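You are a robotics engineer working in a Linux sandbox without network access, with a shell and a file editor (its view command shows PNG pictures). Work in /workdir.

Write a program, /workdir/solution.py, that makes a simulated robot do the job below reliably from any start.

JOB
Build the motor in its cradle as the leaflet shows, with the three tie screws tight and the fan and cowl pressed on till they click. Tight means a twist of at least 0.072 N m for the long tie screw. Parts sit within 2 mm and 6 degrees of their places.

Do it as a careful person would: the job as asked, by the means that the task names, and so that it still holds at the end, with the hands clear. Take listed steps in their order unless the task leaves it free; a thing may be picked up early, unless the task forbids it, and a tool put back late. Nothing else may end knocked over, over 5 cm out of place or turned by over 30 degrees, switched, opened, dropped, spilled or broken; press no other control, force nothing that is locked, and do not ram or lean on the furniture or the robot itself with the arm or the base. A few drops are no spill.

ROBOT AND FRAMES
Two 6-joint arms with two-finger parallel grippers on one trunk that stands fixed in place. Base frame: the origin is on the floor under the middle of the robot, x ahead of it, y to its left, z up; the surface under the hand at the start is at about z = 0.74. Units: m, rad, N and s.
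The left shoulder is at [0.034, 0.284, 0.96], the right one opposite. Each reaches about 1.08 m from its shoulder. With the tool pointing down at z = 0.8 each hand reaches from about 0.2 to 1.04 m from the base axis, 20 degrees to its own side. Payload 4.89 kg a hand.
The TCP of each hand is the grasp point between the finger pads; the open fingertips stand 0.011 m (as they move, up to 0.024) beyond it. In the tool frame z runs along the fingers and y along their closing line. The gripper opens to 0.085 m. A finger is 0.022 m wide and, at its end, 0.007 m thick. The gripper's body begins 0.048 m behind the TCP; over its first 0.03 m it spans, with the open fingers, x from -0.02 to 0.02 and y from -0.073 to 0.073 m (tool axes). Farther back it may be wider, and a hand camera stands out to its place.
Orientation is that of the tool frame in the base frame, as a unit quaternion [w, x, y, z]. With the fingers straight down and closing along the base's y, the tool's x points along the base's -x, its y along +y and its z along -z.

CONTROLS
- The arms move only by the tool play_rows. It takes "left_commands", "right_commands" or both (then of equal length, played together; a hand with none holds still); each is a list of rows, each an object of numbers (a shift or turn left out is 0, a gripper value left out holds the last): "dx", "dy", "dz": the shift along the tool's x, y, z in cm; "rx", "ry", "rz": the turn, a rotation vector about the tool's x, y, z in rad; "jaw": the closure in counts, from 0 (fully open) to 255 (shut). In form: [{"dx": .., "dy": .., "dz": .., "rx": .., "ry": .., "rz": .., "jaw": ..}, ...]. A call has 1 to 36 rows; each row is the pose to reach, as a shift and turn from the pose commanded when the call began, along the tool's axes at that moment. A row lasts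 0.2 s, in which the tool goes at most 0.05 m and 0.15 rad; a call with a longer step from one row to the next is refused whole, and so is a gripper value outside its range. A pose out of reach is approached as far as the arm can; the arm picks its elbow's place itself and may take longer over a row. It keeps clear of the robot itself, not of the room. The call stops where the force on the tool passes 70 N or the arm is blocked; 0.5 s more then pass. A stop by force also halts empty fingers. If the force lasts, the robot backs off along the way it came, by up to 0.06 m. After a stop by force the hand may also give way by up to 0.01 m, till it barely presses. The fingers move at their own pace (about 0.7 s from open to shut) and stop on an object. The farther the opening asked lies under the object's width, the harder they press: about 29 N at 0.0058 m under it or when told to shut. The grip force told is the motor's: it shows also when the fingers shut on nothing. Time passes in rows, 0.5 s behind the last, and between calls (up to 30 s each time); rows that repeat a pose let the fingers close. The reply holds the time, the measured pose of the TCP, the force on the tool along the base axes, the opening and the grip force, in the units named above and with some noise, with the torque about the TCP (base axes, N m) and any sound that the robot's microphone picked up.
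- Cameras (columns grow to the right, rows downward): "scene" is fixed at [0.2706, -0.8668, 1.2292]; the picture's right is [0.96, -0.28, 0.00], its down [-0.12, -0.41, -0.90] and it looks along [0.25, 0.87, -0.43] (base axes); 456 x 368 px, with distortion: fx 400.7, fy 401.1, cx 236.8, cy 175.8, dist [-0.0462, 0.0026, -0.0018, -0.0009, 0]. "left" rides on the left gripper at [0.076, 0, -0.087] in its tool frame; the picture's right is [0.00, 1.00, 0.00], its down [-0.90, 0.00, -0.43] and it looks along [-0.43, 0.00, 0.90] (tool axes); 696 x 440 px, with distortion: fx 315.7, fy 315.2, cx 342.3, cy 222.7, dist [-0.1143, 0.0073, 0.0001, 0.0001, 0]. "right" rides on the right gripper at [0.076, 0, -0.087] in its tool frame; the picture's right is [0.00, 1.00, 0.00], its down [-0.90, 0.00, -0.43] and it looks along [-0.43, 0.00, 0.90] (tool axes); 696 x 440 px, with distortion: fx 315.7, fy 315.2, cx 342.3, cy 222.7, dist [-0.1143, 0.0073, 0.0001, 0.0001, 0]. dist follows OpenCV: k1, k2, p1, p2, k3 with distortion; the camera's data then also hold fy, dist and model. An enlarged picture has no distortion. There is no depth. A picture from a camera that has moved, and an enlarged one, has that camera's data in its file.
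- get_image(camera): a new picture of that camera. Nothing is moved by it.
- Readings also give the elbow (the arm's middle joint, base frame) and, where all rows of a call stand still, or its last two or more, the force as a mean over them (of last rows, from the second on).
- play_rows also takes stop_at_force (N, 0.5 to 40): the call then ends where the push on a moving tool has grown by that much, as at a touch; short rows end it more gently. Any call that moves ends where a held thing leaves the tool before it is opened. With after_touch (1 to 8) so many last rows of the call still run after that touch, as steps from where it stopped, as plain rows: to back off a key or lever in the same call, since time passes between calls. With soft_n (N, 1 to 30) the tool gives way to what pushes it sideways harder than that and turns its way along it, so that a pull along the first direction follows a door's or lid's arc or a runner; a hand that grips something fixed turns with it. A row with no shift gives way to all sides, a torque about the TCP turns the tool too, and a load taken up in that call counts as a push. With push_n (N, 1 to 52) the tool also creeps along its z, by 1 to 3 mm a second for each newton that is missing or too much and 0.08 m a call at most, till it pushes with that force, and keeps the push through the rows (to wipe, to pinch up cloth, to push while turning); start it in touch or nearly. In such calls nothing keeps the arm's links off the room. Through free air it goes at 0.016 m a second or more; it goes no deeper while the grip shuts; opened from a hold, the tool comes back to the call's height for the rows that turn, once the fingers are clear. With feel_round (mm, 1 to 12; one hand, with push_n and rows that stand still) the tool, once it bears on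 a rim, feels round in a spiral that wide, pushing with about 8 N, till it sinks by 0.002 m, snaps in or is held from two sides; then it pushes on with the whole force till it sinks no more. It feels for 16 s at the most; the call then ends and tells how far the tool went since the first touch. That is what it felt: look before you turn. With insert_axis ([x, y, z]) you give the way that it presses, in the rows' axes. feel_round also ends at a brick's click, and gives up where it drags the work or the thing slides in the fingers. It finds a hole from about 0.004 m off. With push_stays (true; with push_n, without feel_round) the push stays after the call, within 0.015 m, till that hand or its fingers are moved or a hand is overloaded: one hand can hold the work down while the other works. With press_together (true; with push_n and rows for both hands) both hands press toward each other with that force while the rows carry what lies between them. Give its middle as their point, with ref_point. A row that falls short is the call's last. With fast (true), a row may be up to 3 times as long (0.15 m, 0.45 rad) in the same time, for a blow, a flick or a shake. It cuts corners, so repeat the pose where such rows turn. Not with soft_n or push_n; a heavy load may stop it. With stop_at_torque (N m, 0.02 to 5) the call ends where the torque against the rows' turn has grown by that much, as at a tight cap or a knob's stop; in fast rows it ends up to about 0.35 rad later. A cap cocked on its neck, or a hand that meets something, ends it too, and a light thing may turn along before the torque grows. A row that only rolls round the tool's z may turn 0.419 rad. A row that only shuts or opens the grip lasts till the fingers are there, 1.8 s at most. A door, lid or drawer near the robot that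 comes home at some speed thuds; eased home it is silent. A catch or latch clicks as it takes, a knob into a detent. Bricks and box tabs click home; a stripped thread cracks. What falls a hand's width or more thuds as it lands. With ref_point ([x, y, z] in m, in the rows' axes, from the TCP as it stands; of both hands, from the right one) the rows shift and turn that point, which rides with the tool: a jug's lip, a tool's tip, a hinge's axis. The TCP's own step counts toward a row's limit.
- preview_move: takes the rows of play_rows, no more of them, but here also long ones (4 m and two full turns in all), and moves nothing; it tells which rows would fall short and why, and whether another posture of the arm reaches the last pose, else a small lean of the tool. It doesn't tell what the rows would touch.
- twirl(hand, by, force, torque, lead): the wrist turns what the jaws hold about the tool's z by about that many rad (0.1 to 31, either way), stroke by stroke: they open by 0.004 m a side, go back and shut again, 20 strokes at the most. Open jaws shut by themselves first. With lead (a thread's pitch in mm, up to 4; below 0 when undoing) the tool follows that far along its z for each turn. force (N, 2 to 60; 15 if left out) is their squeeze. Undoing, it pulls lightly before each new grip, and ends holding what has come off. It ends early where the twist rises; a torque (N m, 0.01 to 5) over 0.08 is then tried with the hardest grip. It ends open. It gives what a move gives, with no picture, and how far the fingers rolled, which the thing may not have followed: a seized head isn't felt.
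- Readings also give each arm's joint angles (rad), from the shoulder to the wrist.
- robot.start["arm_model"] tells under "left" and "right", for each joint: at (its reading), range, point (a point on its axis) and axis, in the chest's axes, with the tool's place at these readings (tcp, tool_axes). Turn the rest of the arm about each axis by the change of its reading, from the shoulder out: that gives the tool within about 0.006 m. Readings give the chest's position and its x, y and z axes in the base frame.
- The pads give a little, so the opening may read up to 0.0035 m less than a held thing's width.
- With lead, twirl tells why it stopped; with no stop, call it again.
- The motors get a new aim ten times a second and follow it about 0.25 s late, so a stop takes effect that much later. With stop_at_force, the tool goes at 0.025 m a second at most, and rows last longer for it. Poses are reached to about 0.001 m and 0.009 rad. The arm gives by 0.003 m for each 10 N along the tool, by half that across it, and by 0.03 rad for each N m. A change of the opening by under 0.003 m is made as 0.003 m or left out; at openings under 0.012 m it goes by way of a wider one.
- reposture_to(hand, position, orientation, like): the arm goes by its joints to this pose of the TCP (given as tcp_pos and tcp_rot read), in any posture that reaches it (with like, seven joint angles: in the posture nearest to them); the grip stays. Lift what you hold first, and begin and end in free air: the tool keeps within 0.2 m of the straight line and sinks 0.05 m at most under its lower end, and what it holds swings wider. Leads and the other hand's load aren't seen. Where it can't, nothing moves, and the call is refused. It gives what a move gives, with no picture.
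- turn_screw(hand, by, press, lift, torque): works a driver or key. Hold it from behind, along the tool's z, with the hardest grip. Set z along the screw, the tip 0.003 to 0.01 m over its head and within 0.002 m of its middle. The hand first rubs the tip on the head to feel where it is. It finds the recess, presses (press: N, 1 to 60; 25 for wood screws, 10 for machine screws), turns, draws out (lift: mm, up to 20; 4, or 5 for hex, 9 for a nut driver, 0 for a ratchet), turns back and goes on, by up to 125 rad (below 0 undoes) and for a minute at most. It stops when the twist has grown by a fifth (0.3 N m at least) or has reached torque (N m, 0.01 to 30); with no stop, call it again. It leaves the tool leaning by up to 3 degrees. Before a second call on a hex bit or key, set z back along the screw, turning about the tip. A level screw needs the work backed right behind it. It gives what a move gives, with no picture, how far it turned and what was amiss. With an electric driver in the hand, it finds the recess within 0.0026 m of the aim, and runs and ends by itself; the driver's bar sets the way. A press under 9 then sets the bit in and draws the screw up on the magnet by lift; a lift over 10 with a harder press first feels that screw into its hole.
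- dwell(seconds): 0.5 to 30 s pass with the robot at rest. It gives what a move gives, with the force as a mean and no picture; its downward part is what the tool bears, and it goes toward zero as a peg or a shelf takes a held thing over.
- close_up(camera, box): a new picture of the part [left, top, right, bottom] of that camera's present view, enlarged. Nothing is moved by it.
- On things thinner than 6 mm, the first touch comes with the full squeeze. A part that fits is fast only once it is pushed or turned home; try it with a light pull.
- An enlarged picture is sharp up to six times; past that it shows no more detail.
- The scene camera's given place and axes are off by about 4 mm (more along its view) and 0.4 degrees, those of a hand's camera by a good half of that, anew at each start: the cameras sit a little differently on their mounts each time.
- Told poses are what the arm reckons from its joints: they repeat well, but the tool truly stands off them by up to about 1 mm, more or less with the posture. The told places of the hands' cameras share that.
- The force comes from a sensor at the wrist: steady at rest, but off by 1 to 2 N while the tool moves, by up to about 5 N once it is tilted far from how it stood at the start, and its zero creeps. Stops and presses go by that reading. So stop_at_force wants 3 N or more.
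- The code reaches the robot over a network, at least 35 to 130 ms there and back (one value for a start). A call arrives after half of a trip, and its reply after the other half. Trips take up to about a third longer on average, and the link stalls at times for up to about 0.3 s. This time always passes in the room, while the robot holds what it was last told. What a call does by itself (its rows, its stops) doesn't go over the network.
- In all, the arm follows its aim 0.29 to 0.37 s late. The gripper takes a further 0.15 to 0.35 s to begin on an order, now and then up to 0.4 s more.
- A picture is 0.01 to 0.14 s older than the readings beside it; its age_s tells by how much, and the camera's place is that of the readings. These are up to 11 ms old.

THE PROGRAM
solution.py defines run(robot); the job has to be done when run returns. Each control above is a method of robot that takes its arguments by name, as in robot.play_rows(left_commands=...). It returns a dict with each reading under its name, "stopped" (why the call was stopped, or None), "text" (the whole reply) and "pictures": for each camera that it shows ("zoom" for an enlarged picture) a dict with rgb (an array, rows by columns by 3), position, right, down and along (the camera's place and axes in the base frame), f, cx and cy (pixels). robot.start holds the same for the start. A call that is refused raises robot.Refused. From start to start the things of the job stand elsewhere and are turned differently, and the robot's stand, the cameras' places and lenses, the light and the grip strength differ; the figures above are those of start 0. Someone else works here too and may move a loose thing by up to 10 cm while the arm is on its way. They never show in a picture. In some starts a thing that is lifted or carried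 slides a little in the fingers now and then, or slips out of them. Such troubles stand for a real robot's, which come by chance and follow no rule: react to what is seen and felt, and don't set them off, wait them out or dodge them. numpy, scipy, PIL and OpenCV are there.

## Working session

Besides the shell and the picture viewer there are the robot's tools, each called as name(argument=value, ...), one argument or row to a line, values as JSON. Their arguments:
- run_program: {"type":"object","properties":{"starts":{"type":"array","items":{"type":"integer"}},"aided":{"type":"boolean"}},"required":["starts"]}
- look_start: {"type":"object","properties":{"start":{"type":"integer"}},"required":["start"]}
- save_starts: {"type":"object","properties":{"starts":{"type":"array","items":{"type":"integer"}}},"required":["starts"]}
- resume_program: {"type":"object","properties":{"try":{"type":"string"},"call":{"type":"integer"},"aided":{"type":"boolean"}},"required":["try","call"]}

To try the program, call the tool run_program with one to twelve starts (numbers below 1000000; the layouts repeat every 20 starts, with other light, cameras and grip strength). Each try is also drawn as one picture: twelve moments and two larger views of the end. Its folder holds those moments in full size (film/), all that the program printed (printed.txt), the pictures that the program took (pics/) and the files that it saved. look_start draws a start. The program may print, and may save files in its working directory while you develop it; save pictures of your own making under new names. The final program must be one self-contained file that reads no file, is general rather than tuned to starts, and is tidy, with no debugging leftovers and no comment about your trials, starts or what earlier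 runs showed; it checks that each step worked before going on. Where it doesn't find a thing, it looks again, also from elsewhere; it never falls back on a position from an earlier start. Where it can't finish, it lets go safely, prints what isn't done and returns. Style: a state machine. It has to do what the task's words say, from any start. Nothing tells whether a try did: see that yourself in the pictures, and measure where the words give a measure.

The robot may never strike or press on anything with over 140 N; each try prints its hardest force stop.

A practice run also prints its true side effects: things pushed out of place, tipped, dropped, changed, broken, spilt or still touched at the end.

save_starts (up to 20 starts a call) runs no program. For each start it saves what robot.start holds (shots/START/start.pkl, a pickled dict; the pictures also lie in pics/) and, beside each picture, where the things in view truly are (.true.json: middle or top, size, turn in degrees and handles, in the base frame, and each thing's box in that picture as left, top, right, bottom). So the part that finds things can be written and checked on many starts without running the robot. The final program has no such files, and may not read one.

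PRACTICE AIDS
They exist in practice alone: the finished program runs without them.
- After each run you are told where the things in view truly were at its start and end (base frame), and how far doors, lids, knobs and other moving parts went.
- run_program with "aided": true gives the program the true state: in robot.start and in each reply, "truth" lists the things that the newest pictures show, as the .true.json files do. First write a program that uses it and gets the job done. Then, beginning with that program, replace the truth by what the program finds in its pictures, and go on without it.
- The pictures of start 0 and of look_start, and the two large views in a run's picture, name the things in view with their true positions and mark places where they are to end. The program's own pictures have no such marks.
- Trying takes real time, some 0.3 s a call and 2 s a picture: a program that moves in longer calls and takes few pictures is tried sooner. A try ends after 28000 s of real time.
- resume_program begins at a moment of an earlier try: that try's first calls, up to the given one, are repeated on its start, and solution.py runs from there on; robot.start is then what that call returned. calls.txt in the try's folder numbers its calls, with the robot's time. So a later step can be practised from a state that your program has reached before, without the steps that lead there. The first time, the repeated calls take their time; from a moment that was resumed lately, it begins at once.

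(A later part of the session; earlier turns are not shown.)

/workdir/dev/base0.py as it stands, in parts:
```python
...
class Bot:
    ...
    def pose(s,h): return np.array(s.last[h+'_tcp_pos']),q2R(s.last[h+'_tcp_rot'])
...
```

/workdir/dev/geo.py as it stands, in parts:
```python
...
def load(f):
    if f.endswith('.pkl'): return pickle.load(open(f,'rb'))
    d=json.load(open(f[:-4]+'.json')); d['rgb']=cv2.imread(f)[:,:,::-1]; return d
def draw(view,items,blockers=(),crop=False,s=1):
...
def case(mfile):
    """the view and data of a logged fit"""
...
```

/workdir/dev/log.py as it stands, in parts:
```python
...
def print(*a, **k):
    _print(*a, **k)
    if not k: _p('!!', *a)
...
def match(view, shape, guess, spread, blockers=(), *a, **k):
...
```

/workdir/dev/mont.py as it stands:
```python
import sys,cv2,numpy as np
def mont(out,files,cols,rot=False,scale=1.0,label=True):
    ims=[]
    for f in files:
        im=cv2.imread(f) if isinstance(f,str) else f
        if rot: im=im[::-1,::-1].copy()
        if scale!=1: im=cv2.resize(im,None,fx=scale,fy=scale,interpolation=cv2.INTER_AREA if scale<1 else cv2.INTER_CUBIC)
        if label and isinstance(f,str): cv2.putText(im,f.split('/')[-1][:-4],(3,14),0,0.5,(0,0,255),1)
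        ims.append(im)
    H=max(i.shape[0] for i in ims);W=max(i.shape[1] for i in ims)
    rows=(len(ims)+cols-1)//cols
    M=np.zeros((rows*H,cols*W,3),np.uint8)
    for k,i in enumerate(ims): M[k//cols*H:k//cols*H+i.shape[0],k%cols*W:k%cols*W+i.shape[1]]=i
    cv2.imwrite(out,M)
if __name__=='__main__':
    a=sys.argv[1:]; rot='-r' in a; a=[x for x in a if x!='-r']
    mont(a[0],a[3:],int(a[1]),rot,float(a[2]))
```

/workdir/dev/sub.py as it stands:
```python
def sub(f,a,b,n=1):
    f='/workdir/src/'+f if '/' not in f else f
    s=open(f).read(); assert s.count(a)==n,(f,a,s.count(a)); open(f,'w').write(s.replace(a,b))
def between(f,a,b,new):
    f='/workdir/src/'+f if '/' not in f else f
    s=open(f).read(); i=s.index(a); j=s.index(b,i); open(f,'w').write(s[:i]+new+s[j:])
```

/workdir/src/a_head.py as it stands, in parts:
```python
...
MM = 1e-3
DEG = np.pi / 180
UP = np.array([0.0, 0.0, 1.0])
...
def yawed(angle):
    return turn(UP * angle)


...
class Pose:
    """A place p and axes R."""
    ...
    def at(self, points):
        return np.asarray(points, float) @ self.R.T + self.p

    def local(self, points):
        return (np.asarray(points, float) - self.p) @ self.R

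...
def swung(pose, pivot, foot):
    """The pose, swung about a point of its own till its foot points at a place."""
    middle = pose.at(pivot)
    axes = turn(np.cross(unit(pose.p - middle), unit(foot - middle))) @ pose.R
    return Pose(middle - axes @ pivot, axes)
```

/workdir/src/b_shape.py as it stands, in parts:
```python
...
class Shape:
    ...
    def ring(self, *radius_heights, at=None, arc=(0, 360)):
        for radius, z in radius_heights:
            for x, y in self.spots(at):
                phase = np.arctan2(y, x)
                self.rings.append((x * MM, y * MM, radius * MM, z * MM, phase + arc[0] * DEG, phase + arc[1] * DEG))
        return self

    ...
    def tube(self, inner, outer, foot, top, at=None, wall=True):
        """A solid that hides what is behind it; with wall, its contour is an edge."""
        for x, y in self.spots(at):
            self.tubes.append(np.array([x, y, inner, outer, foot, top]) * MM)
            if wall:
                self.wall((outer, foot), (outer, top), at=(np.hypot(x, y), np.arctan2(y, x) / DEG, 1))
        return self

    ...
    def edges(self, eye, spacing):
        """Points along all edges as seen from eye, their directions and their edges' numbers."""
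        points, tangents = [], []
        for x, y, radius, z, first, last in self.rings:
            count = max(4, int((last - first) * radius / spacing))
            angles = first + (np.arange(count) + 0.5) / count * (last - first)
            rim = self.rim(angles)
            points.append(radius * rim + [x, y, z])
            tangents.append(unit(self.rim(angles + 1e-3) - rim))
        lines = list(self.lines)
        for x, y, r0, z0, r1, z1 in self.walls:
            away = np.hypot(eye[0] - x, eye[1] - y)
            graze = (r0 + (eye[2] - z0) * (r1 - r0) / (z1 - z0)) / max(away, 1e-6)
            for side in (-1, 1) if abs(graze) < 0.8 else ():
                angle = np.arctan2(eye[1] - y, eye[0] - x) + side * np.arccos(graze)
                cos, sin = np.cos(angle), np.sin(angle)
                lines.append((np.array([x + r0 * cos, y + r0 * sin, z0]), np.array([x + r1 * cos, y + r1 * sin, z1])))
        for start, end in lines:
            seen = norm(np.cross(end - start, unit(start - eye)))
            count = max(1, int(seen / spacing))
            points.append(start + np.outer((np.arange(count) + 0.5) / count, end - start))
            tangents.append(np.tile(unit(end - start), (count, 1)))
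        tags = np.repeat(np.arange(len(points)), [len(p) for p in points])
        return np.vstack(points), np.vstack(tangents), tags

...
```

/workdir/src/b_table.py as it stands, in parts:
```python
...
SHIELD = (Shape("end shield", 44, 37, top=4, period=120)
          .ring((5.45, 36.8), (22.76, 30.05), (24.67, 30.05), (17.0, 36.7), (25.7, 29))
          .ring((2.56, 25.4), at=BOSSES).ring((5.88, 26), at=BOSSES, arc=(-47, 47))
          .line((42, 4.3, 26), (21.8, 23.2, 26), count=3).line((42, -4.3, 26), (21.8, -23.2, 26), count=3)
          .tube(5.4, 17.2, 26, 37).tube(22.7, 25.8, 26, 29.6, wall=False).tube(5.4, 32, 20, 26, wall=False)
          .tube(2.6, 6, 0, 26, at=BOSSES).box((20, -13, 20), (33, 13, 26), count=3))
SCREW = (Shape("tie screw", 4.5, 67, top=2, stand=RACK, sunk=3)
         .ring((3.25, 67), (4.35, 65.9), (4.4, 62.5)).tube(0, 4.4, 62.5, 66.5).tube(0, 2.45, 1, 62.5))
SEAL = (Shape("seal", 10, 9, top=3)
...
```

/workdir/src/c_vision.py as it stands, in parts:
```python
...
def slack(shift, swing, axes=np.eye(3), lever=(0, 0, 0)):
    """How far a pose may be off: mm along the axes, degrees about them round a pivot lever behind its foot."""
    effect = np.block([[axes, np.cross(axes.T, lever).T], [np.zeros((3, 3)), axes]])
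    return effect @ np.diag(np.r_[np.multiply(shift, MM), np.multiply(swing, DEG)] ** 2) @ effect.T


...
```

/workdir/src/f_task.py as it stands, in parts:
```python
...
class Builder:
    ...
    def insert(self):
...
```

View /workdir/start0/pics/000_scene.png

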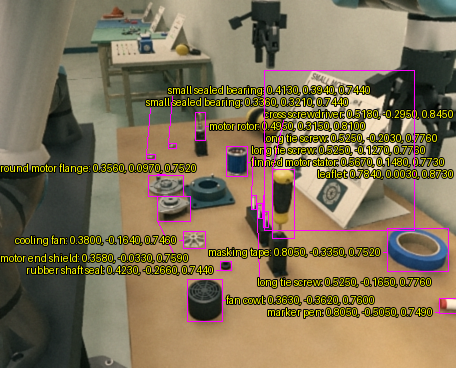

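```bash
cd /workdir; python3 dev/sl.py 032_start0 'choose' | cut -c1-900; echo; python3 dev/sl.py 032_start2 'choose' | cut -c1-900
```

```text
[choose flange 40] [locate 41] m015 flange .72 d(1.4 1.4 -0.2) m016 flange .71 [grip 45] [carry 49] m017 flange .67 m018 cradle .81 m019 flange .66 [insert 54] #56 (455.6 25.2 68.7) w32.8 STOP T:flange (455 25 43) y-90 t0 [check 58] m020 flange .70
[choose bearing 61] [locate 62] m021 bearing .66 d(1.6 0.8 0.0) m022 bearing .73 [grip 66] [carry 70] m023 bearing .79 m024 flange .80 m025 bearing .75 [insert 75] #77 (455.5 24.7 76.5) w26.0 STOP T:bearing (455 25 55) y-123 t6 [press 79] #82 (455.6 24.7 78.9) w12.8 STOP T:bearing (455 25 51) y-123 t0 [check 83] m026 bearing .75
[choose stator 86] [locate 87] m027 stator .62 m028 stator .61 [grip 91] [carry 95] m029 stator .67 m030 flange .76 m031 stator .66 [insert 100] #102 (455.9 24.5 108.0) w58.0 STOP T:stator (455 25 74) y-80 t0 [check 104] m032 stator .62
[choose rotor 107] [locate 108] m033 rotor .56 d(1.3 0.6 0.1) m034 rotor .58 [grip 112] [carry 116] m035 rotor .57 m036 stator .52 m037 rotor .59 [insert 121] #125 (454.8 23.9 144.6) w8.8 STOP T:rotor (455 24 80) y-90 t1 [check 127] m038 rotor .62
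[choose bearing 130] [locate 131] m039 bearing .71 d(3.0 1.3 0.1) m040 bearing .76 [grip 135] [carry 139] m041 bearing .76 m042 rotor .47 m043 bearing .74 [insert 144] #146 (455.5 24.3 130.8) w26.0 STOP T:bearing (455 24 109) y-103 t1 [press 148] #151 (456.3 23.7 136.4) w12.8 STOP [check 152] m044 bearing .70
[choose end shield 155] [locate 157] m045 shield .76 d(1.7 -0.3 -0.5) m046 shield .75 [grip 161] [carry 165] m047 shield .68 m048 rotor .48 m049 shield .32 d(-3.5 -0.6 -0.4) [insert 170] #172 (457.1 25.5 149.2) w25.2 the held thing left the tool;  T:shield (462 24 107) y-87 t3 !! the end shield doesn't go in; trying again [carry 174] m050 shield .06 d(-0.7 3.4 -0.1) m051 rotor .32 !! the end shield has slipped out of the fingers; trying again [search 178] [survey 185] [give_up 249] !! Stopped: not found: end shield. Not done: end shield, tie screw, tie screw, tie screw, screwdriver, seal, fan, cowl !! calls 249 t 411.7 todo ['end shield', 'tie screw', 'tie screw', 'tie screw', 'screwdriver', 'seal', 'fan', 'cowl']


[choose flange 40] [locate 41] m015 flange .71 m016 flange .70 [grip 45] [carry 50] m017 flange .68 m018 cradle .81 m019 flange .69 [insert 55] #57 (455.3 24.8 67.5) w32.8 STOP T:flange (455 25 43) y-90 t0 [check 59] m020 flange .72 d(-0.3 0.3 -1.3)
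[choose bearing 62] [locate 64] m021 bearing .73 d(-1.6 -0.6 -0.2) m022 bearing .68 [grip 68] [set_down 72] #76 (334.8 279.8 25.9) w25.9 STOP T:bearing (329 280 4) y-115 t0
[choose bearing 79] [locate 80] m023 bearing .67 d(-1.6 -0.3 -0.3) m024 bearing .73 [grip 84] [carry 88] m025 bearing .81 #90 (456.4 163.5 107.6) w14.8 the held thing left the tool;  T:bearing (427 181 4) y45 t180 m026 flange .71 !! the bearing has slipped out of the fingers; trying again [search 92] [survey 94]
[choose bearing 94] [locate 95] m027 bearing .61 m028 bearing .66 [grip 99] [carry 103] m029 bearing .81 m030 flange .82 m031 bearing .80 [insert 108] #110 (455.1 25.1 76.2) w25.9 STOP T:bearing (455 25 55) y-115 t1 [press 112] #115 (456.6 23.6 78.6) w13.0 STOP [check 116] m032 bearing .77 d(-0.4 -0.0 -1.7)
[choose stator 119] [locate 120] m033 stator .63 m034 stator .68 [grip 124] [carry 128] m035 stator .72 #130 (528.4 168.1 147.7) w47.9 the held thing left the tool;  T:stator (533 207 33) y-88 t0 m036 flange .78 !! the stator has slipped out of the fingers; trying again [search 132] [survey 134]
[choose stator 134] [locate 135] m037 stator .70 m038 stator .70 [grip 139] [carry 143] m039 stator .72 m040 flange .79 m041 stator .30 d(-3.5 -1.6 -0.2) [insert 148] #150 (457.7 26.4 120.1) w57.6 STOP T:stator (457 27 78) y-84 t0 !! the stator doesn't go in; trying again [carry 152] m042 stator .30 m043 flange .81 m044 stator .30 [insert 157] #159 (457.6 26.0 120.1) w57.6 STOP T:stator (457 26 78) y-84 t0 !! the stator doesn't go in; trying again [carry 161] m045 stator .30 m046 flange .81 m047 stator .30 [give_up 166] !! Stopped: the stator doesn't show in the fingers. Not done: stator, rotor, bearing, end shield, tie screw, tie screw, tie screw, screwdriver, seal, fan, cowl !! calls 166 t 251.6 todo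 ['stator', 'rotor', 'bearing', 'end shield', 'tie screw', 'tie screw', 'tie screw', 'screwdriver', 'seal', 'fan', 'cowl']
```

```bash
cd /workdir; python3 - <<'E'
import json,glob
d=json.load(open(glob.glob('shots/0/pics/*scene.true.json')[0]))
t=d['things'] if isinstance(d,dict) else d
for x in t: print({k:v for k,v in x.items() if k!='box'})
E
ls runs/032_start0 | head -80 | tr '\n' ' '
```

```text
{'name': 'round motor flange', 'centre': [0.356, 0.097, 0.752], 'size': [0.092, 0.092, 0.024], 'yaw': -95.0, 'tilt': 0, 'foot_top_z': [0.74, 0.764]}
{'name': 'small sealed bearing', 'centre': [0.336, 0.321, 0.744], 'size': [0.026, 0.026, 0.008], 'yaw': -122.0, 'tilt': 0, 'foot_top_z': [0.74, 0.748]}
{'name': 'small sealed bearing', 'centre': [0.413, 0.394, 0.744], 'size': [0.026, 0.026, 0.008], 'yaw': -104.0, 'tilt': 0, 'foot_top_z': [0.74, 0.748]}
{'name': 'finned motor stator', 'centre': [0.567, 0.148, 0.773], 'size': [0.058, 0.058, 0.066], 'yaw': -80.0, 'tilt': 0, 'foot_top_z': [0.74, 0.806]}
{'name': 'motor rotor', 'centre': [0.495, 0.315, 0.81], 'size': [0.031, 0.031, 0.13], 'yaw': -90.0, 'tilt': 0, 'foot_top_z': [0.745, 0.875]}
{'name': 'motor end shield', 'centre': [0.358, -0.033, 0.759], 'size': [0.079, 0.077, 0.037], 'yaw': -105.0, 'tilt': 0, 'foot_top_z': [0.74, 0.777]}
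{'name': 'rubber shaft seal', 'centre': [0.423, -0.266, 0.744], 'size': [0.02, 0.02, 0.009], 'yaw': -88.0, 'tilt': 0, 'foot_top_z': [0.74, 0.749]}
{'name': 'long tie screw', 'centre': [0.525, -0.127, 0.776], 'size': [0.009, 0.009, 0.067], 'yaw': -90.0, 'tilt': 0, 'foot_top_z': [0.743, 0.81]}
{'name': 'long tie screw', 'centre': [0.525, -0.165, 0.776], 'size': [0.009, 0.009, 0.067], 'yaw': -90.0, 'tilt': 0, 'foot_top_z': [0.743, 0.81]}
{'name': 'long tie screw', 'centre': [0.525, -0.203, 0.776], 'size': [0.009, 0.009, 0.067], 'yaw': -90.0, 'tilt': 0, 'foot_top_z': [0.743, 0.81]}
{'name': 'cooling fan', 'centre': [0.38, -0.164, 0.746], 'size': [0.046, 0.046, 0.013], 'yaw': -120.0, 'tilt': 0, 'foot_top_z': [0.74, 0.753]}
{'name': 'fan cowl', 'centre': [0.363, -0.362, 0.76], 'size': [0.058, 0.058, 0.04], 'yaw': -114.0, 'tilt': 0, 'foot_top_z': [0.74, 0.78]}
{'name': 'cross screwdriver', 'centre': [0.518, -0.295, 0.845], 'size': [0.204, 0.034, 0.031], 'yaw': 102.0, 'tilt': 87, 'foot_top_z': [0.742, 0.948], 'handles': [[0.519, -0.299, 0.902]]}
{'name': 'masking tape', 'centre': [0.805, -0.335, 0.752], 'size': [0.112, 0.112, 0.025], 'yaw': -84.0, 'tilt': 0, 'foot_top_z': [0.74, 0.765]}
{'name': 'marker pen', 'centre': [0.805, -0.505, 0.749], 'size': [0.135, 0.02, 0.018], 'yaw': -25.0, 'tilt': 0, 'foot_top_z': [0.74, 0.758]}
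{'name': 'leaflet', 'centre': [0.784, 0.003, 0.873], 'size': [0.42, 0.193, 0.265], 'yaw': -85.0, 'tilt': 0, 'foot_top_z': [0.74, 1.005]}
calls.txt film film.png log.txt m001_calibrate_cradle.jpg m001_calibrate_cradle.pkl m002_calibrate_cradle.jpg m002_calibrate_cradle.pkl m003_calibrate_cradle.jpg m003_calibrate_cradle.pkl m004_calibrate_cradle.jpg m004_calibrate_cradle.pkl m005_calibrate_cradle.jpg m005_calibrate_cradle.pkl m006_calibrate_cradle.jpg m006_calibrate_cradle.pkl m007_calibrate_cradle.jpg m007_calibrate_cradle.pkl m008_calibrate_cradle.jpg m008_calibrate_cradle.pkl m009_calibrate_cradle.jpg m009_calibrate_cradle.pkl m010_calibrate_cradle.jpg m010_calibrate_cradle.pkl m011_calibrate_cradle.jpg m011_calibrate_cradle.pkl m012_calibrate_cradle.jpg m012_calibrate_cradle.pkl m013_calibrate_cradle.jpg m013_calibrate_cradle.pkl m014_calibrate_cradle.jpg m014_calibrate_cradle.pkl m015_locate_flange.jpg m015_locate_flange.pkl m016_locate_flange.jpg m016_locate_flange.pkl m017_carry_flange.jpg m017_carry_flange.pkl m018_carry_cradle.jpg m018_carry_cradle.pkl m019_carry_flange.jpg m019_carry_flange.pkl m020_check_flange.jpg m020_check_flange.pkl m021_locate_bearing.jpg m021_locate_bearing.pkl m022_locate_bearing.jpg m022_locate_bearing.pkl m023_carry_bearing.jpg m023_carry_bearing.pkl m024_carry_flange.jpg m024_carry_flange.pkl m025_carry_bearing.jpg m025_carry_bearing.pkl m026_check_bearing.jpg m026_check_bearing.pkl m027_locate_stator.jpg m027_locate_stator.pkl m028_locate_stator.jpg m028_locate_stator.pkl m029_carry_stator.jpg m029_carry_stator.pkl m030_carry_flange.jpg m030_carry_flange.pkl m031_carry_stator.jpg m031_carry_stator.pkl m032_check_stator.jpg m032_check_stator.pkl m033_locate_rotor.jpg m033_locate_rotor.pkl m034_locate_rotor.jpg m034_locate_rotor.pkl m035_carry_rotor.jpg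 m035_carry_rotor.pkl m036_carry_stator.jpg m036_carry_stator.pkl m037_carry_rotor.jpg m037_carry_rotor.pkl m038_check_rotor.jpg m038_check_rotor.pkl 
```

```bash
cd /workdir; grep -h "fit m.*tie screw.*check_hold" runs/032_start{1,3,7}/log.txt | cut -c1-150; ls runs/032_start{1,3,7}/m*carry_screw.jpg; python3 dev/mont.py v/a.png 3 0.62 $(ls runs/032_start1/m*carry_screw.jpg | head -4) $(ls runs/032_start3/m*carry_screw.jpg | head -2)
```

```text
   fit m058 tie screw score 0.59 at (522.8 -201.1 51.5) yaw 0.1 tilt (0.9 -1.1) moved [-1.54  1.26  0.27] dyaw 0.1 check_hold
   fit m060 tie screw score 0.46 at (495.5 26.1 122.5) yaw 61.1 tilt (-2.2 -0.2) moved [ 3.28  1.43 -0.58] dyaw 0.7 check_hold
   fit m064 tie screw score 0.60 at (521.9 -161.9 52.7) yaw 0.6 tilt (1.2 -1.6) moved [-2.44  2.72  2.28] dyaw 0.6 check_hold
   fit m066 tie screw score 0.41 at (434.9 58.7 123.3) yaw 1.1 tilt (0.6 -0.7) moved [-0.22  0.23  0.18] dyaw 0.6 check_hold
   fit m067 tie screw score 0.39 at (438.0 52.5 114.9) yaw 0.8 tilt (-1.8 3.4) moved [ 2.67 -5.7  -2.77] dyaw -0.2 check_hold
   fit m069 tie screw score 0.41 at (436.9 56.2 122.8) yaw 1.2 tilt (-1.3 1.9) moved [ 1.42 -2.06 -0.08] dyaw 0.1 check_hold
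   fit m070 tie screw score 0.40 at (436.0 55.9 117.6) yaw 2.0 tilt (-1.1 1.7) moved [ 1.41 -2.   -0.07] dyaw 0.8 check_hold
   fit m072 tie screw score 0.42 at (434.0 58.5 122.2) yaw 1.5 tilt (0.5 -0.6) moved [-0.11 -0.56 -0.18] dyaw -0.6 check_hold
   fit m076 tie screw score 0.41 at (532.5 -127.0 47.8) yaw 0.0 tilt (-5.6 -0.0) moved [ 8.51 -0.15 -2.79] dyaw 0.0 check_hold
   fit m078 tie screw score 0.46 at (435.4 -7.0 123.0) yaw 61.3 tilt (-0.4 -1.2) moved [0.25 2.07 0.06] dyaw 0.8 check_hold
runs/032_start1/m058_carry_screw.jpg
runs/032_start1/m060_carry_screw.jpg
runs/032_start1/m064_carry_screw.jpg
runs/032_start1/m066_carry_screw.jpg
runs/032_start1/m067_carry_screw.jpg
runs/032_start1/m069_carry_screw.jpg
runs/032_start1/m070_carry_screw.jpg
runs/032_start1/m072_carry_screw.jpg
runs/032_start1/m076_carry_screw.jpg
runs/032_start1/m078_carry_screw.jpgls: cannot access 'runs/032_start3/m*carry_screw.jpg': No such file or directory
ls: cannot access 'runs/032_start7/m*carry_screw.jpg': No such file or directory
ls: cannot access 'runs/032_start3/m*carry_screw.jpg': No such file or directory
```

View /workdir/v/a.png

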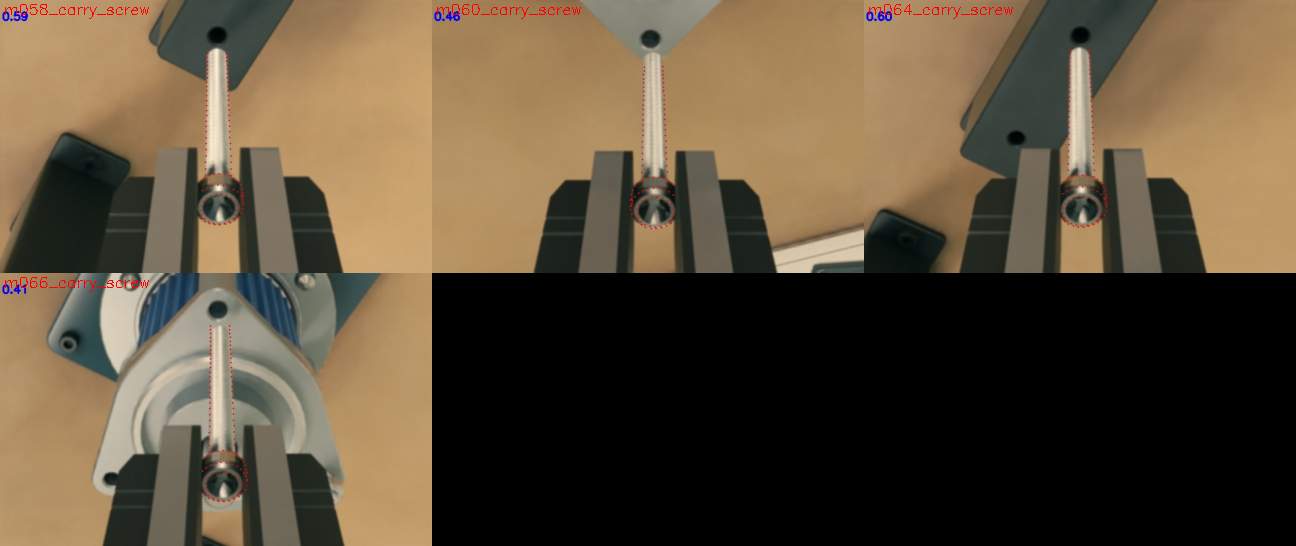

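```bash
cd /workdir/dev; python3 - <<'E'
from sub import *
sub('b_shape.py','count = max(4, int((last - first) * radius / spacing))','count = int((last - first) * max(radius / spacing, 2.6))')
sub('b_table.py','.ring((3.25, 67), (4.35, 65.9), (4.4, 62.5)).tube(0, 4.4, 62.5, 66.5).tube(0, 2.45, 1, 62.5))','.ring((3.25, 67), (4.35, 65.9), (4.4, 62.5), (2.2, 0.4)).tube(0, 4.4, 62.5, 66.5).tube(0, 2.3, 0.4, 62.5))')
E
cat > t13.py <<'E'
from geo import *
ims=[]
for n in (58,60,64,66,67,69,72,76,78):
    v,m=case(glob.glob('/workdir/runs/032_start1/m%03d*.pkl'%n)[0]); T=m['tool']
    pivot=UP*64.5*MM
    g=m['guess']; g=Pose(g.at(pivot)-UP*64.5*MM, yawed(g.yaw))
    spread=slack((0.7,0.5,1),(1.0,1,1),T.R,-pivot)
    res=[]
    for sw in np.arange(-8,9,1.):
        st=swung(g,pivot,g.p+T.R[:,0]*0.0645*sw*DEG)
        f=match(v,SCREW,st,spread,reach=1*MM,tries=1)
        res.append((f.score,sw,f))
    print(n,' '.join('%d'%(r[0]*100) for r in res))
    f=max(res,key=lambda r:r[0])[2]; print('    ',T.local(f.pose.p)*1000,T.local(f.pose.at(pivot))*1000)
    ims.append(draw(v,[(SCREW,f.pose)],crop=True,s=1.5))
mont('/workdir/v/a.png',ims,9)
E
python3 t13.py
```

```text
58 41 42 43 43 42 43 43 42 44 44 41 41 43 50 50 46 46
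     [ 6.81 -0.73 83.38] [ 0.55 -0.59 19.19]
60 41 41 41 39 38 37 39 39 38 35 35 35 38 36 32 31 30
     [-6.73  0.31 83.74] [ 0.15  0.11 19.61]
64 43 42 43 44 45 44 40 41 43 43 40 37 37 37 40 40 39
     [-4.46 -0.36 84.65] [ 0.05 -0.3  20.3 ]
66 39 40 40 39 37 38 39 39 37 37 35 34 33 34 29 29 28
     [-4.49 -0.48 81.98] [ 1.13 -0.25 17.73]
67 36 34 36 36 37 36 35 34 34 32 37 36 32 32 32 29 28
     [ 0.37 -1.57 82.4 ] [ 1.34 -0.95 17.91]
69 32 31 35 36 37 39 40 39 37 38 38 36 36 33 35 35 35
     [-4.07 -1.46 85.23] [-0.79 -0.66 20.82]
72 31 32 31 31 31 31 31 34 35 34 36 35 34 37 34 32 31
     [-2.3  -1.53 85.25] [-1.82 -0.85 20.75]
76 39 39 42 43 43 43 43 43 45 39 39 35 29 35 34 34 30
     [ 0.08  0.06 84.63] [ 0.08 -0.17 20.14]
78 31 30 29 28 28 29 37 37 38 38 37 38 39 41 44 44 40
     [-1.96  0.86 87.45] [-2.48  0.48 22.95]
```

View /workdir/v/a.png

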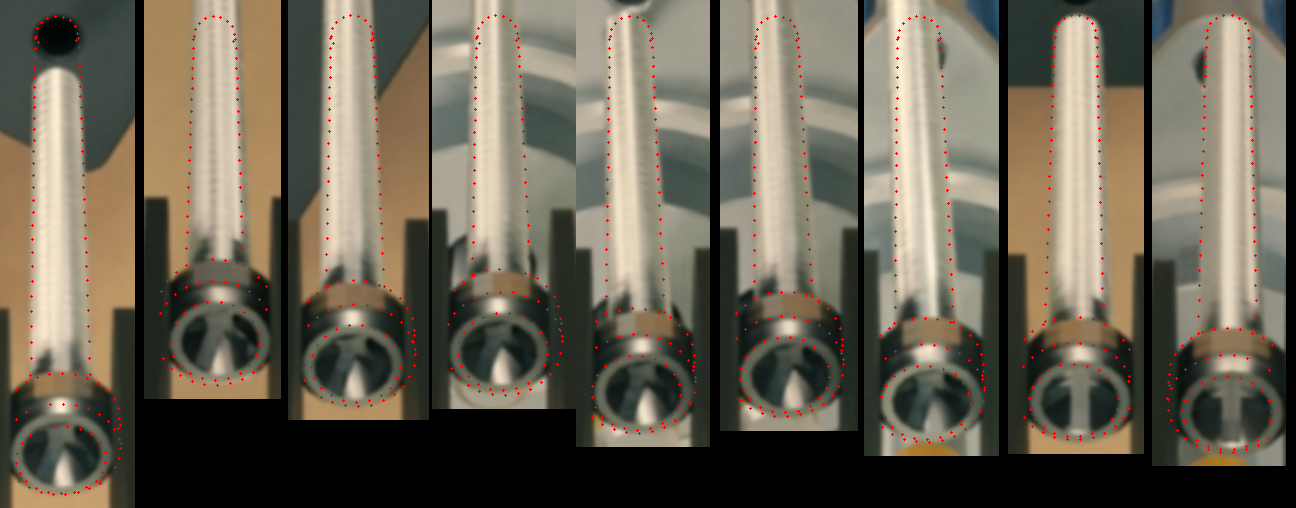

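```bash
cd /workdir; sed -n '/== grip stator  (call 139/,/== carry stator  (call 152/p' runs/032_start2/log.txt | cut -c1-170 | grep -v preview; sed -n '/== grip end shield/,/== carry end shield  (call 174/p' runs/032_start0/log.txt | cut -c1-170;  grep -h "truth screw" runs/032_start1/log.txt | head -30
```

```text
== grip stator  (call 139, t 221)
  #140 t222 l play_rows n2  -> (534.2 206.5 98.8) h-0.0 lean(0.0 -0.1) F[0.1, 0.0, 0.5] M[-0.01, -0.01, 0.04] w72.0 g0 
  #141 t225 l play_rows n8 {'stop_at_force': 6} -> (533.7 206.1 66.3) h-0.0 lean(0.0 -0.1) F[0.3, 0.4, 0.2] M[-0.07, 0.04, 0.03] w72.0 g0 
  #142 t226 l play_rows n1  -> (533.6 206.2 66.4) h-0.0 lean(-0.1 0.0) F[0.0, 1.6, 1.3] M[0.08, 0.03, 0.03] w58.0 g26 
     truth stator (534 207 43) yaw -89.0 tilt 0
  #143 t227 l play_rows n3  -> (534.4 206.3 76.1) h-0.0 lean(0.0 -0.1) F[0.1, 0.7, -4.8] M[-0.13, 0.0, 0.0] w58.0 g27 
    hold [-0.67  0.16 66.83] (-0.1 -0.2)
== carry stator  (call 143, t 227)
   fit m039 stator score 0.72 at (534.7 205.6 9.0) yaw -0.3 tilt (0.3 -0.1) moved [-0.38 -0.74 -0.24] dyaw -0.0 check_hold
     truth stator (504 25 114) yaw -88.0 tilt 0
  #145 t230 l play_rows n11  -> (505.1 24.6 147.3) h-0.0 lean(0.1 -0.3) F[0.1, 0.6, -4.3] M[-0.09, 0.0, 0.02] w58.0 g27 
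   fit m040 flange score 0.79 at (455.4 24.4 29.9) yaw -0.0 tilt (0.3 -0.2) moved [-0.12  0.09 -0.24] dyaw 0.0 measure
     truth stator (454 26 88) yaw -84.0 tilt 1
  #147 t232 l play_rows n5  -> (454.7 25.6 130.2) h0.1 lean(0.2 -0.2) F[0.5, 0.1, -4.3] M[-0.03, 0.07, 0.03] w57.6 g26 
   fit m041 stator score 0.30 at (451.8 23.2 62.9) yaw -0.3 tilt (0.2 0.0) moved [-3.48 -1.56 -0.25] dyaw -0.0 check_hold
    hold [ 3.19 -2.13 67.31] (-0.5 -0.2)
== insert stator  (call 148, t 232)
     truth stator (457 26 83) yaw -84.0 tilt 0
  #149 t234 l play_rows n2  -> (458.0 26.5 125.5) h0.1 lean(0.6 -0.1) F[0.1, 0.2, -3.9] M[-0.06, -0.01, 0.03] w57.6 g26 
     truth stator (457 27 78) yaw -84.0 tilt 0
  #150 t236 l play_rows n18 {'stop_at_force': 9.88} -> (457.7 26.4 120.1) h0.1 lean(0.7 0.0) F[-0.1, 0.0, -2.7] M[-0.06, -0.06, 0.03] w57.6 g26 stopped in row 8 (left han
  #151 t237 l dwell n0 {'seconds': 0.5} -> (457.7 26.4 120.1) h0.1 lean(0.7 -0.1) F[-0.4, 0.0, -3.4] M[0.0, -0.11, 0.04] w57.6 g27 
     truth stator (458 27 84) yaw -84.0 tilt 0
  #152 t238 l play_rows n2  -> (458.5 26.7 125.7) h0.1 lean(0.6 -0.1) F[0.2, 0.2, -4.8] M[-0.05, 0.11, 0.0] w57.6 g26 
!! the stator doesn't go in; trying again
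    hold [ 3.19 -2.13 67.31] (-0.5 -0.2)
== carry stator  (call 152, t 238)
== grip end shield  (call 161, t 277)
  #162 t279 r play_rows n2  -> (352.7 -30.7 73.9) h-0.0 lean(0.1 -0.1) F[-0.3, -0.3, 0.1] M[0.04, -0.07, 0.0] w48.5 g0 
  #163 t280 r play_rows n5 {'stop_at_force': 6} -> (352.6 -31.5 53.8) h-0.0 lean(0.1 -0.1) F[-0.1, -0.4, 0.2] M[0.05, -0.01, 0.0] w47.9 g0 
  #164 t283 r play_rows n1  -> (352.7 -31.4 53.8) h-0.0 lean(0.1 -0.1) F[0.0, -0.4, 0.6] M[0.05, 0.02, -0.01] w34.0 g28 
     truth shield (358 -33 29) yaw -105.0 tilt 0
  #165 t284 r play_rows n3  -> (352.6 -31.3 63.8) h-0.0 lean(0.1 -0.1) F[-0.3, -0.5, -1.4] M[0.07, -0.04, -0.02] w34.0 g28 
    hold [-0.23  0.05 53.52] (-0.2 -0.1)
== carry end shield  (call 165, t 284)
   fit m047 end shield score 0.68 at (353.4 -30.9 10.1) yaw -14.5 tilt (-0.0 0.1) moved [ 0.46  0.51 -0.15] dyaw -0.0 check_hold
     truth shield (509 38 165) yaw -87.0 tilt 1
  #167 t287 r play_rows n12  -> (503.1 37.3 205.1) h14.6 lean(0.4 -0.1) F[-0.1, -0.4, -1.0] M[0.05, -0.02, -0.01] w32.8 g25 
   fit m048 rotor score 0.48 at (455.9 24.4 16.6) yaw -0.2 tilt (0.0 -0.0) moved [ 0.66 -1.07  0.06] dyaw 0.0 measure
     truth shield (461 24 149) yaw -87.0 tilt 1
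  #169 t289 r play_rows n5  -> (455.4 23.5 188.4) h14.6 lean(-0.0 0.1) F[-0.5, -0.3, -0.4] M[0.04, -0.06, 0.02] w32.8 g26 
   fit m049 end shield score 0.32 at (452.4 23.7 134.3) yaw 0.4 tilt (1.2 0.1) moved [-3.52 -0.61 -0.41] dyaw 0.3 check_hold
    hold [ 2.88  0.85 54.08] (-1.2 -0.1)
== insert end shield  (call 170, t 289)
     truth shield (464 25 144) yaw -87.0 tilt 2
  #171 t290 r play_rows n2  -> (458.1 23.9 184.1) h14.6 lean(1.0 0.2) F[-0.4, -0.2, -0.8] M[0.02, -0.05, 0.0] w32.8 g26 
     truth shield (462 24 107) yaw -87.0 tilt 3
  #172 t296 r play_rows n35 {'stop_at_force': 9.728000000000002} -> (457.1 25.5 149.2) h14.6 lean(0.8 0.7) F[-0.2, -0.1, 0.5] M[0.05, -0.03, 0.0] w25.2 g0 stopped in row 
     truth shield (461 25 106) yaw -87.0 tilt 0
  #173 t298 r dwell n0 {'seconds': 0.5} -> (457.0 25.5 149.2) h14.7 lean(0.9 0.6) F[0.1, -0.2, 0.2] M[0.03, 0.01, 0.02] w25.2 g0 
  #174 t299 r play_rows n5  -> (457.5 23.9 183.9) h14.7 lean(1.4 0.1) F[0.0, 0.0, 0.1] M[-0.01, -0.01, -0.04] w25.2 g0 
!! the end shield doesn't go in; trying again
    hold [ 2.88  0.85 54.08] (-1.2 -0.1)
== carry end shield  (call 174, t 299)
     truth screw (525 -203 83) yaw -89.0 tilt 0
     truth screw (544 26 172) yaw -29.0 tilt 2
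     truth screw (494 26 154) yaw -29.0 tilt 2
     truth screw (492 26 150) yaw -29.0 tilt 1
     truth screw (492 25 96) yaw -28.0 tilt 1
     truth screw (493 25 88) yaw -28.0 tilt 0
     truth screw (525 -165 82) yaw -90.0 tilt 0
     truth screw (463 13 172) yaw -90.0 tilt 2
     truth screw (437 56 153) yaw -90.0 tilt 2
     truth screw (437 56 147) yaw -90.0 tilt 3
     truth screw (460 16 171) yaw -89.0 tilt 1
     truth screw (435 60 156) yaw -89.0 tilt 1
     truth screw (434 61 151) yaw -89.0 tilt 3
     truth screw (434 61 146) yaw -88.0 tilt 4
     truth screw (459 20 178) yaw -87.0 tilt 8
     truth screw (432 63 156) yaw -87.0 tilt 8
     truth screw (432 64 152) yaw -87.0 tilt 8
     truth screw (431 67 100) yaw -86.0 tilt 11
     truth screw (430 70 86) yaw -86.0 tilt 13
     truth screw (433 65 84) yaw -86.0 tilt 1
     truth screw (434 66 83) yaw -87.0 tilt 1
     truth screw (525 -127 83) yaw -90.0 tilt 0
     truth screw (456 33 170) yaw -30.0 tilt 5
     truth screw (433 -12 158) yaw -30.0 tilt 5
     truth screw (433 -13 153) yaw -30.0 tilt 6
     truth screw (431 -18 100) yaw -30.0 tilt 15
     truth screw (428 -24 88) yaw -30.0 tilt 23
     truth screw (435 67 84) yaw -87.0 tilt 1
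     truth screw (433 -15 84) yaw -29.0 tilt 0
     truth screwdriver (517 -294 189) yaw 102.0 tilt 87
```

```bash
cd /workdir; python3 dev/sl.py 032_start10 'choose end shield' | cut -c1-700 | head -3; grep -h "end shield" runs/032_start10/log.txt | head -8 | cut -c1-420 | sed 's/.*\(.end shield., [^)]*)[^)]*)\).*/\1/'; grep -h -A3 '"motor end shield"' shots/10/pics/*scene.true.json | head -2;  python3 dev/mont.py v/a.png 3 0.6 $(ls runs/032_start10/m*shield.jpg | head -3)
```

```text
[choose end shield 178] [locate 180] m047 shield .37 d(4.6 -0.6 0.1) m048 shield .33 [grip 184] [carry 188] m049 shield .32 m050 rotor .32 d(1.4 -1.3 -0.0) m051 shield .34 [insert 193] #195 (456.7 24.8 144.5) w33.6 STOP T:shield (461 25 107) y-88 t3 [check 197] m052 shield .33 d(0.5 -0.2 1.6)
[choose tie screw 200] [locate 201] m053 screw .42 d(1.6 0.0 0.0) m054 screw .35 [grip 205] [carry 209] m055 screw .39 d(-2.1 3.4 0.5) m056 shield .53 d(-3.1 0.0 0.1) m057 screw .45 d(3.3 -0.8 -3.1) [insert 214] [check 219] m058 screw .36 d(-2.0 0.4 -0.4)
    [('flange', '(304.4 170.8 -0.2)', 0.63), ('bearing', '(338.2 376.9 -0.1)', 0.62), ('fan', '(422.8 -251.9 1.3)', 0.6), ('stator', '(550.6 187.3 1.0)', 0.59), ('bearing', '(439.4 348.2 0.3)', 0.57), ('cradle', '(453.6 22.9 -0.2)', 0.57), ('tie screw', '(523.2 -167.0 3.1)', 0.55), ('tie screw', '(523.3 -129.0 3.1)', 0.54), ('tie screw', '(523.2 -205.0 3.0)', 0.52), ('cowl', '(371.0 -378.9 0.7)', 0.51), ('end shield'
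== choose end shield  (call 178, t 284)
== locate end shield  (call 180, t 290)
   fit m047 end shield score 0.37 at (349.3 -109.7 2.0) yaw -30.3 tilt (-0.1 0.1) moved [ 4.57 -0.63  0.12] dyaw -2.5 measure
   fit m048 end shield score 0.33 at (349.7 -109.4 2.2) yaw -30.6 tilt (-0.1 0.1) moved [0.46 0.21 0.11] dyaw -0.2 measure
== grip end shield  (call 184, t 298)
== carry end shield  (call 188, t 304)
   fit m049 end shield score 0.32 at (350.3 -110.4 12.2) yaw -29.7 tilt (-0.9 0.1) moved [ 1.18 -1.04  0.13] dyaw 0.9 check_hold
{"time_s": 0.0, "things": [{"name": "round motor flange", "centre": [0.306, 0.173, 0.752], "size": [0.092, 0.092, 0.024], "yaw": -88.0, "tilt": 0, "foot_top_z": [0.74, 0.764], "box": [277, 226, 325, 254]}, {"name": "small sealed bearing", "centre": [0.439, 0.349, 0.744], "size": [0.026, 0.026, 0.008], "yaw": -84.0, "tilt": 0, "foot_top_z": [0.74, 0.748], "box": [201, 277, 217, 291]}, {"name": "small sealed bearing", "centre": [0.339, 0.378, 0.744], "size": [0.026, 0.026, 0.008], "yaw": -111.0, "tilt": 0, "foot_top_z": [0.74, 0.748], "box": [259, 295, 277, 310]}, {"name": "finned motor stator", "centre": [0.551, 0.19, 0.773], "size": [0.058, 0.058, 0.066], "yaw": -67.0, "tilt": 0, "foot_top_z": [0.74, 0.806], "box": [162, 201, 193, 242]}, {"name": "motor rotor", "centre": [0.495, 0.315, 0.81], "size": [0.031, 0.031, 0.13], "yaw": -90.0, "tilt": 0, "foot_top_z": [0.745, 0.875], "box": [171, 196, 190, 250]}, {"name": "motor end shield", "centre": [0.353, -0.111, 0.759], "size": [0.079, 0.077, 0.037], "yaw": -117.0, "tilt": 0, "foot_top_z": [0.74, 0.777], "box": [278, 179, 308, 200]}, {"name": "rubber shaft seal", "centre": [0.31, -0.238, 0.744], "size": [0.02, 0.02, 0.009], "yaw": -78.0, "tilt": 0, "foot_top_z": [0.74, 0.749], "box": [306, 177, 312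, 181]}, {"name": "long tie screw", "centre": [0.525, -0.127, 0.776], "size": [0.009, 0.009, 0.067], "yaw": -90.0, "tilt": 0, "foot_top_z": [0.743, 0.81], "box": [226, 163, 229, 175]}, {"name": "long tie screw", "centre": [0.525, -0.165, 0.776], "size": [0.009, 0.009, 0.067], "yaw": -90.0, "tilt": 0, "foot_top_z": [0.743, 0.81], "box": [229, 159, 232, 171]}, {"name": "long tie screw", "centre": [0.525, -0.203, 0.776], "size": [0.009, 0.009, 0.067], "yaw": -90.0, "tilt": 0, "foot_top_z": [0.743, 0.81]}, {"name": "cooling fan", "centre": [0.425, -0.252, 0.746], "size": [0.046, 0.046, 0.013], "yaw": -92.0, "tilt": 0, "foot_top_z": [0.74, 0.753], "box": [263, 171, 278, 178]}, {"name": "fan cowl", "centre": [0.373, -0.376, 0.76], "size": [0.058, 0.058, 0.04], "yaw": -63.0, "tilt": 0, "foot_top_z": [0.74, 0.78], "box": [282, 153, 300, 169]}, {"name": "leaflet", "centre": [0.763, 0.139, 0.873], "size": [0.42, 0.193, 0.265], "yaw": -95.0, "tilt": 0, "foot_top_z": [0.74, 1.005], "box": [-4, 89, 178, 270]}, {"name": "cross screwdriver", "centre": [0.518, -0.295, 0.845], "size": [0.204, 0.034, 0.031], "yaw": 102.0, "tilt": 87, "foot_top_z": [0.742, 0.948], "handles": [[0.519, -0.299, 0.902]], "box": [238, 103, 248, 147]}, {"name": "ear defenders", "centre": [0.805, 0.475, 0.781], "size": [0.126, 0.191, 0.082], "yaw": -75.0, "tilt": 0, "foot_top_z": [0.74, 0.822], "handles": [[0.892, 0.499, 0.757]], "box": [-4, 239, 24, 302]}, {"name": "masking tape", "centre": [0.805, -0.335, 0.752], "size": [0.112, 0.112, 0.025], "yaw": -84.0, "tilt": 0, "foot_top_z": [0.74, 0.765], "box": [156, 151, 179, 166]}]}
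```

View /workdir/v/a.png

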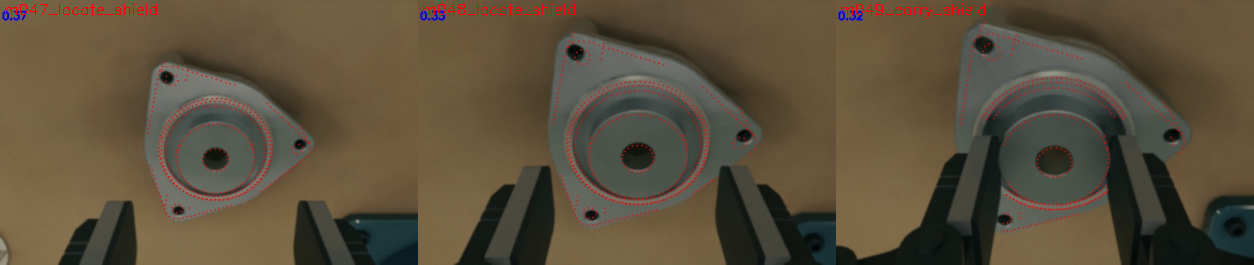

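```bash
cd /workdir; grep -h -A1 "== calibrate" runs/032_start10/log.txt >/dev/null; for s in 0 1 2 3 7 10; do grep -h "^    \[('left'" runs/032_start$s/log.txt | sed 's/array//g;s/np.float64//g' | cut -c1-220; done; python3 - <<'E'
import sys; sys.path.insert(0,'/workdir/dev')
from geo import *
ims=[]
for f in ('032_start10/m048','032_start0/m046'):
    v,m=case(glob.glob('/workdir/runs/%s*.pkl'%f)[0]); ims.append(draw(v,[(SHIELD,m['fit'])],crop=True,s=1.7))
mont('/workdir/v/a.png',ims,2)
E
```

```text
    [('left', ([1.7 , 0.76, 0.45]), ([-1.22, -0.68,  0.34]), (0.7403634302551709)), ('right', ([2.51, 0.18, 1.43]), ([ 2.53,  1.54, -0.98]), (0.7407762870909707))]
    [('left', ([ 2.75,  0.37, -0.54]), ([ 3.49,  0.61, -1.87]), (0.7401357207741309)), ('right', ([-0.31, -0.01,  1.5 ]), ([0.26, 1.53, 1.2 ]), (0.7415619027485689))]
    [('left', ([-0.56,  1.47, -3.8 ]), ([ 6.32,  1.77, -3.53]), (0.7402364530513568)), ('right', ([-0.37,  3.42, -2.08]), ([-0.34, -2.95,  5.6 ]), (0.7413334286449724))]
    [('left', ([-1.42,  0.87, -1.82]), ([ 5.07, -0.09, -0.21]), (0.7406912619607329)), ('right', ([ 1.21, -0.66, -5.9 ]), ([2.13, 1.12, 3.02]), (0.7405549905065149))]
    [('left', ([-2.32, -1.85, -1.57]), ([ 4.44, -0.22, -2.85]), (0.7401994492948464)), ('right', ([-0.32,  1.59, -0.09]), ([-3.92, -2.12,  1.6 ]), (0.7409180131181542))]
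    [('left', ([1.07, 1.29, 0.77]), ([ 1.26,  0.59, -0.88]), (0.7401033014627282)), ('right', ([-2.07, -0.33,  1.89]), ([-6.28, -3.63,  6.13]), (0.7419232789714917))]
```

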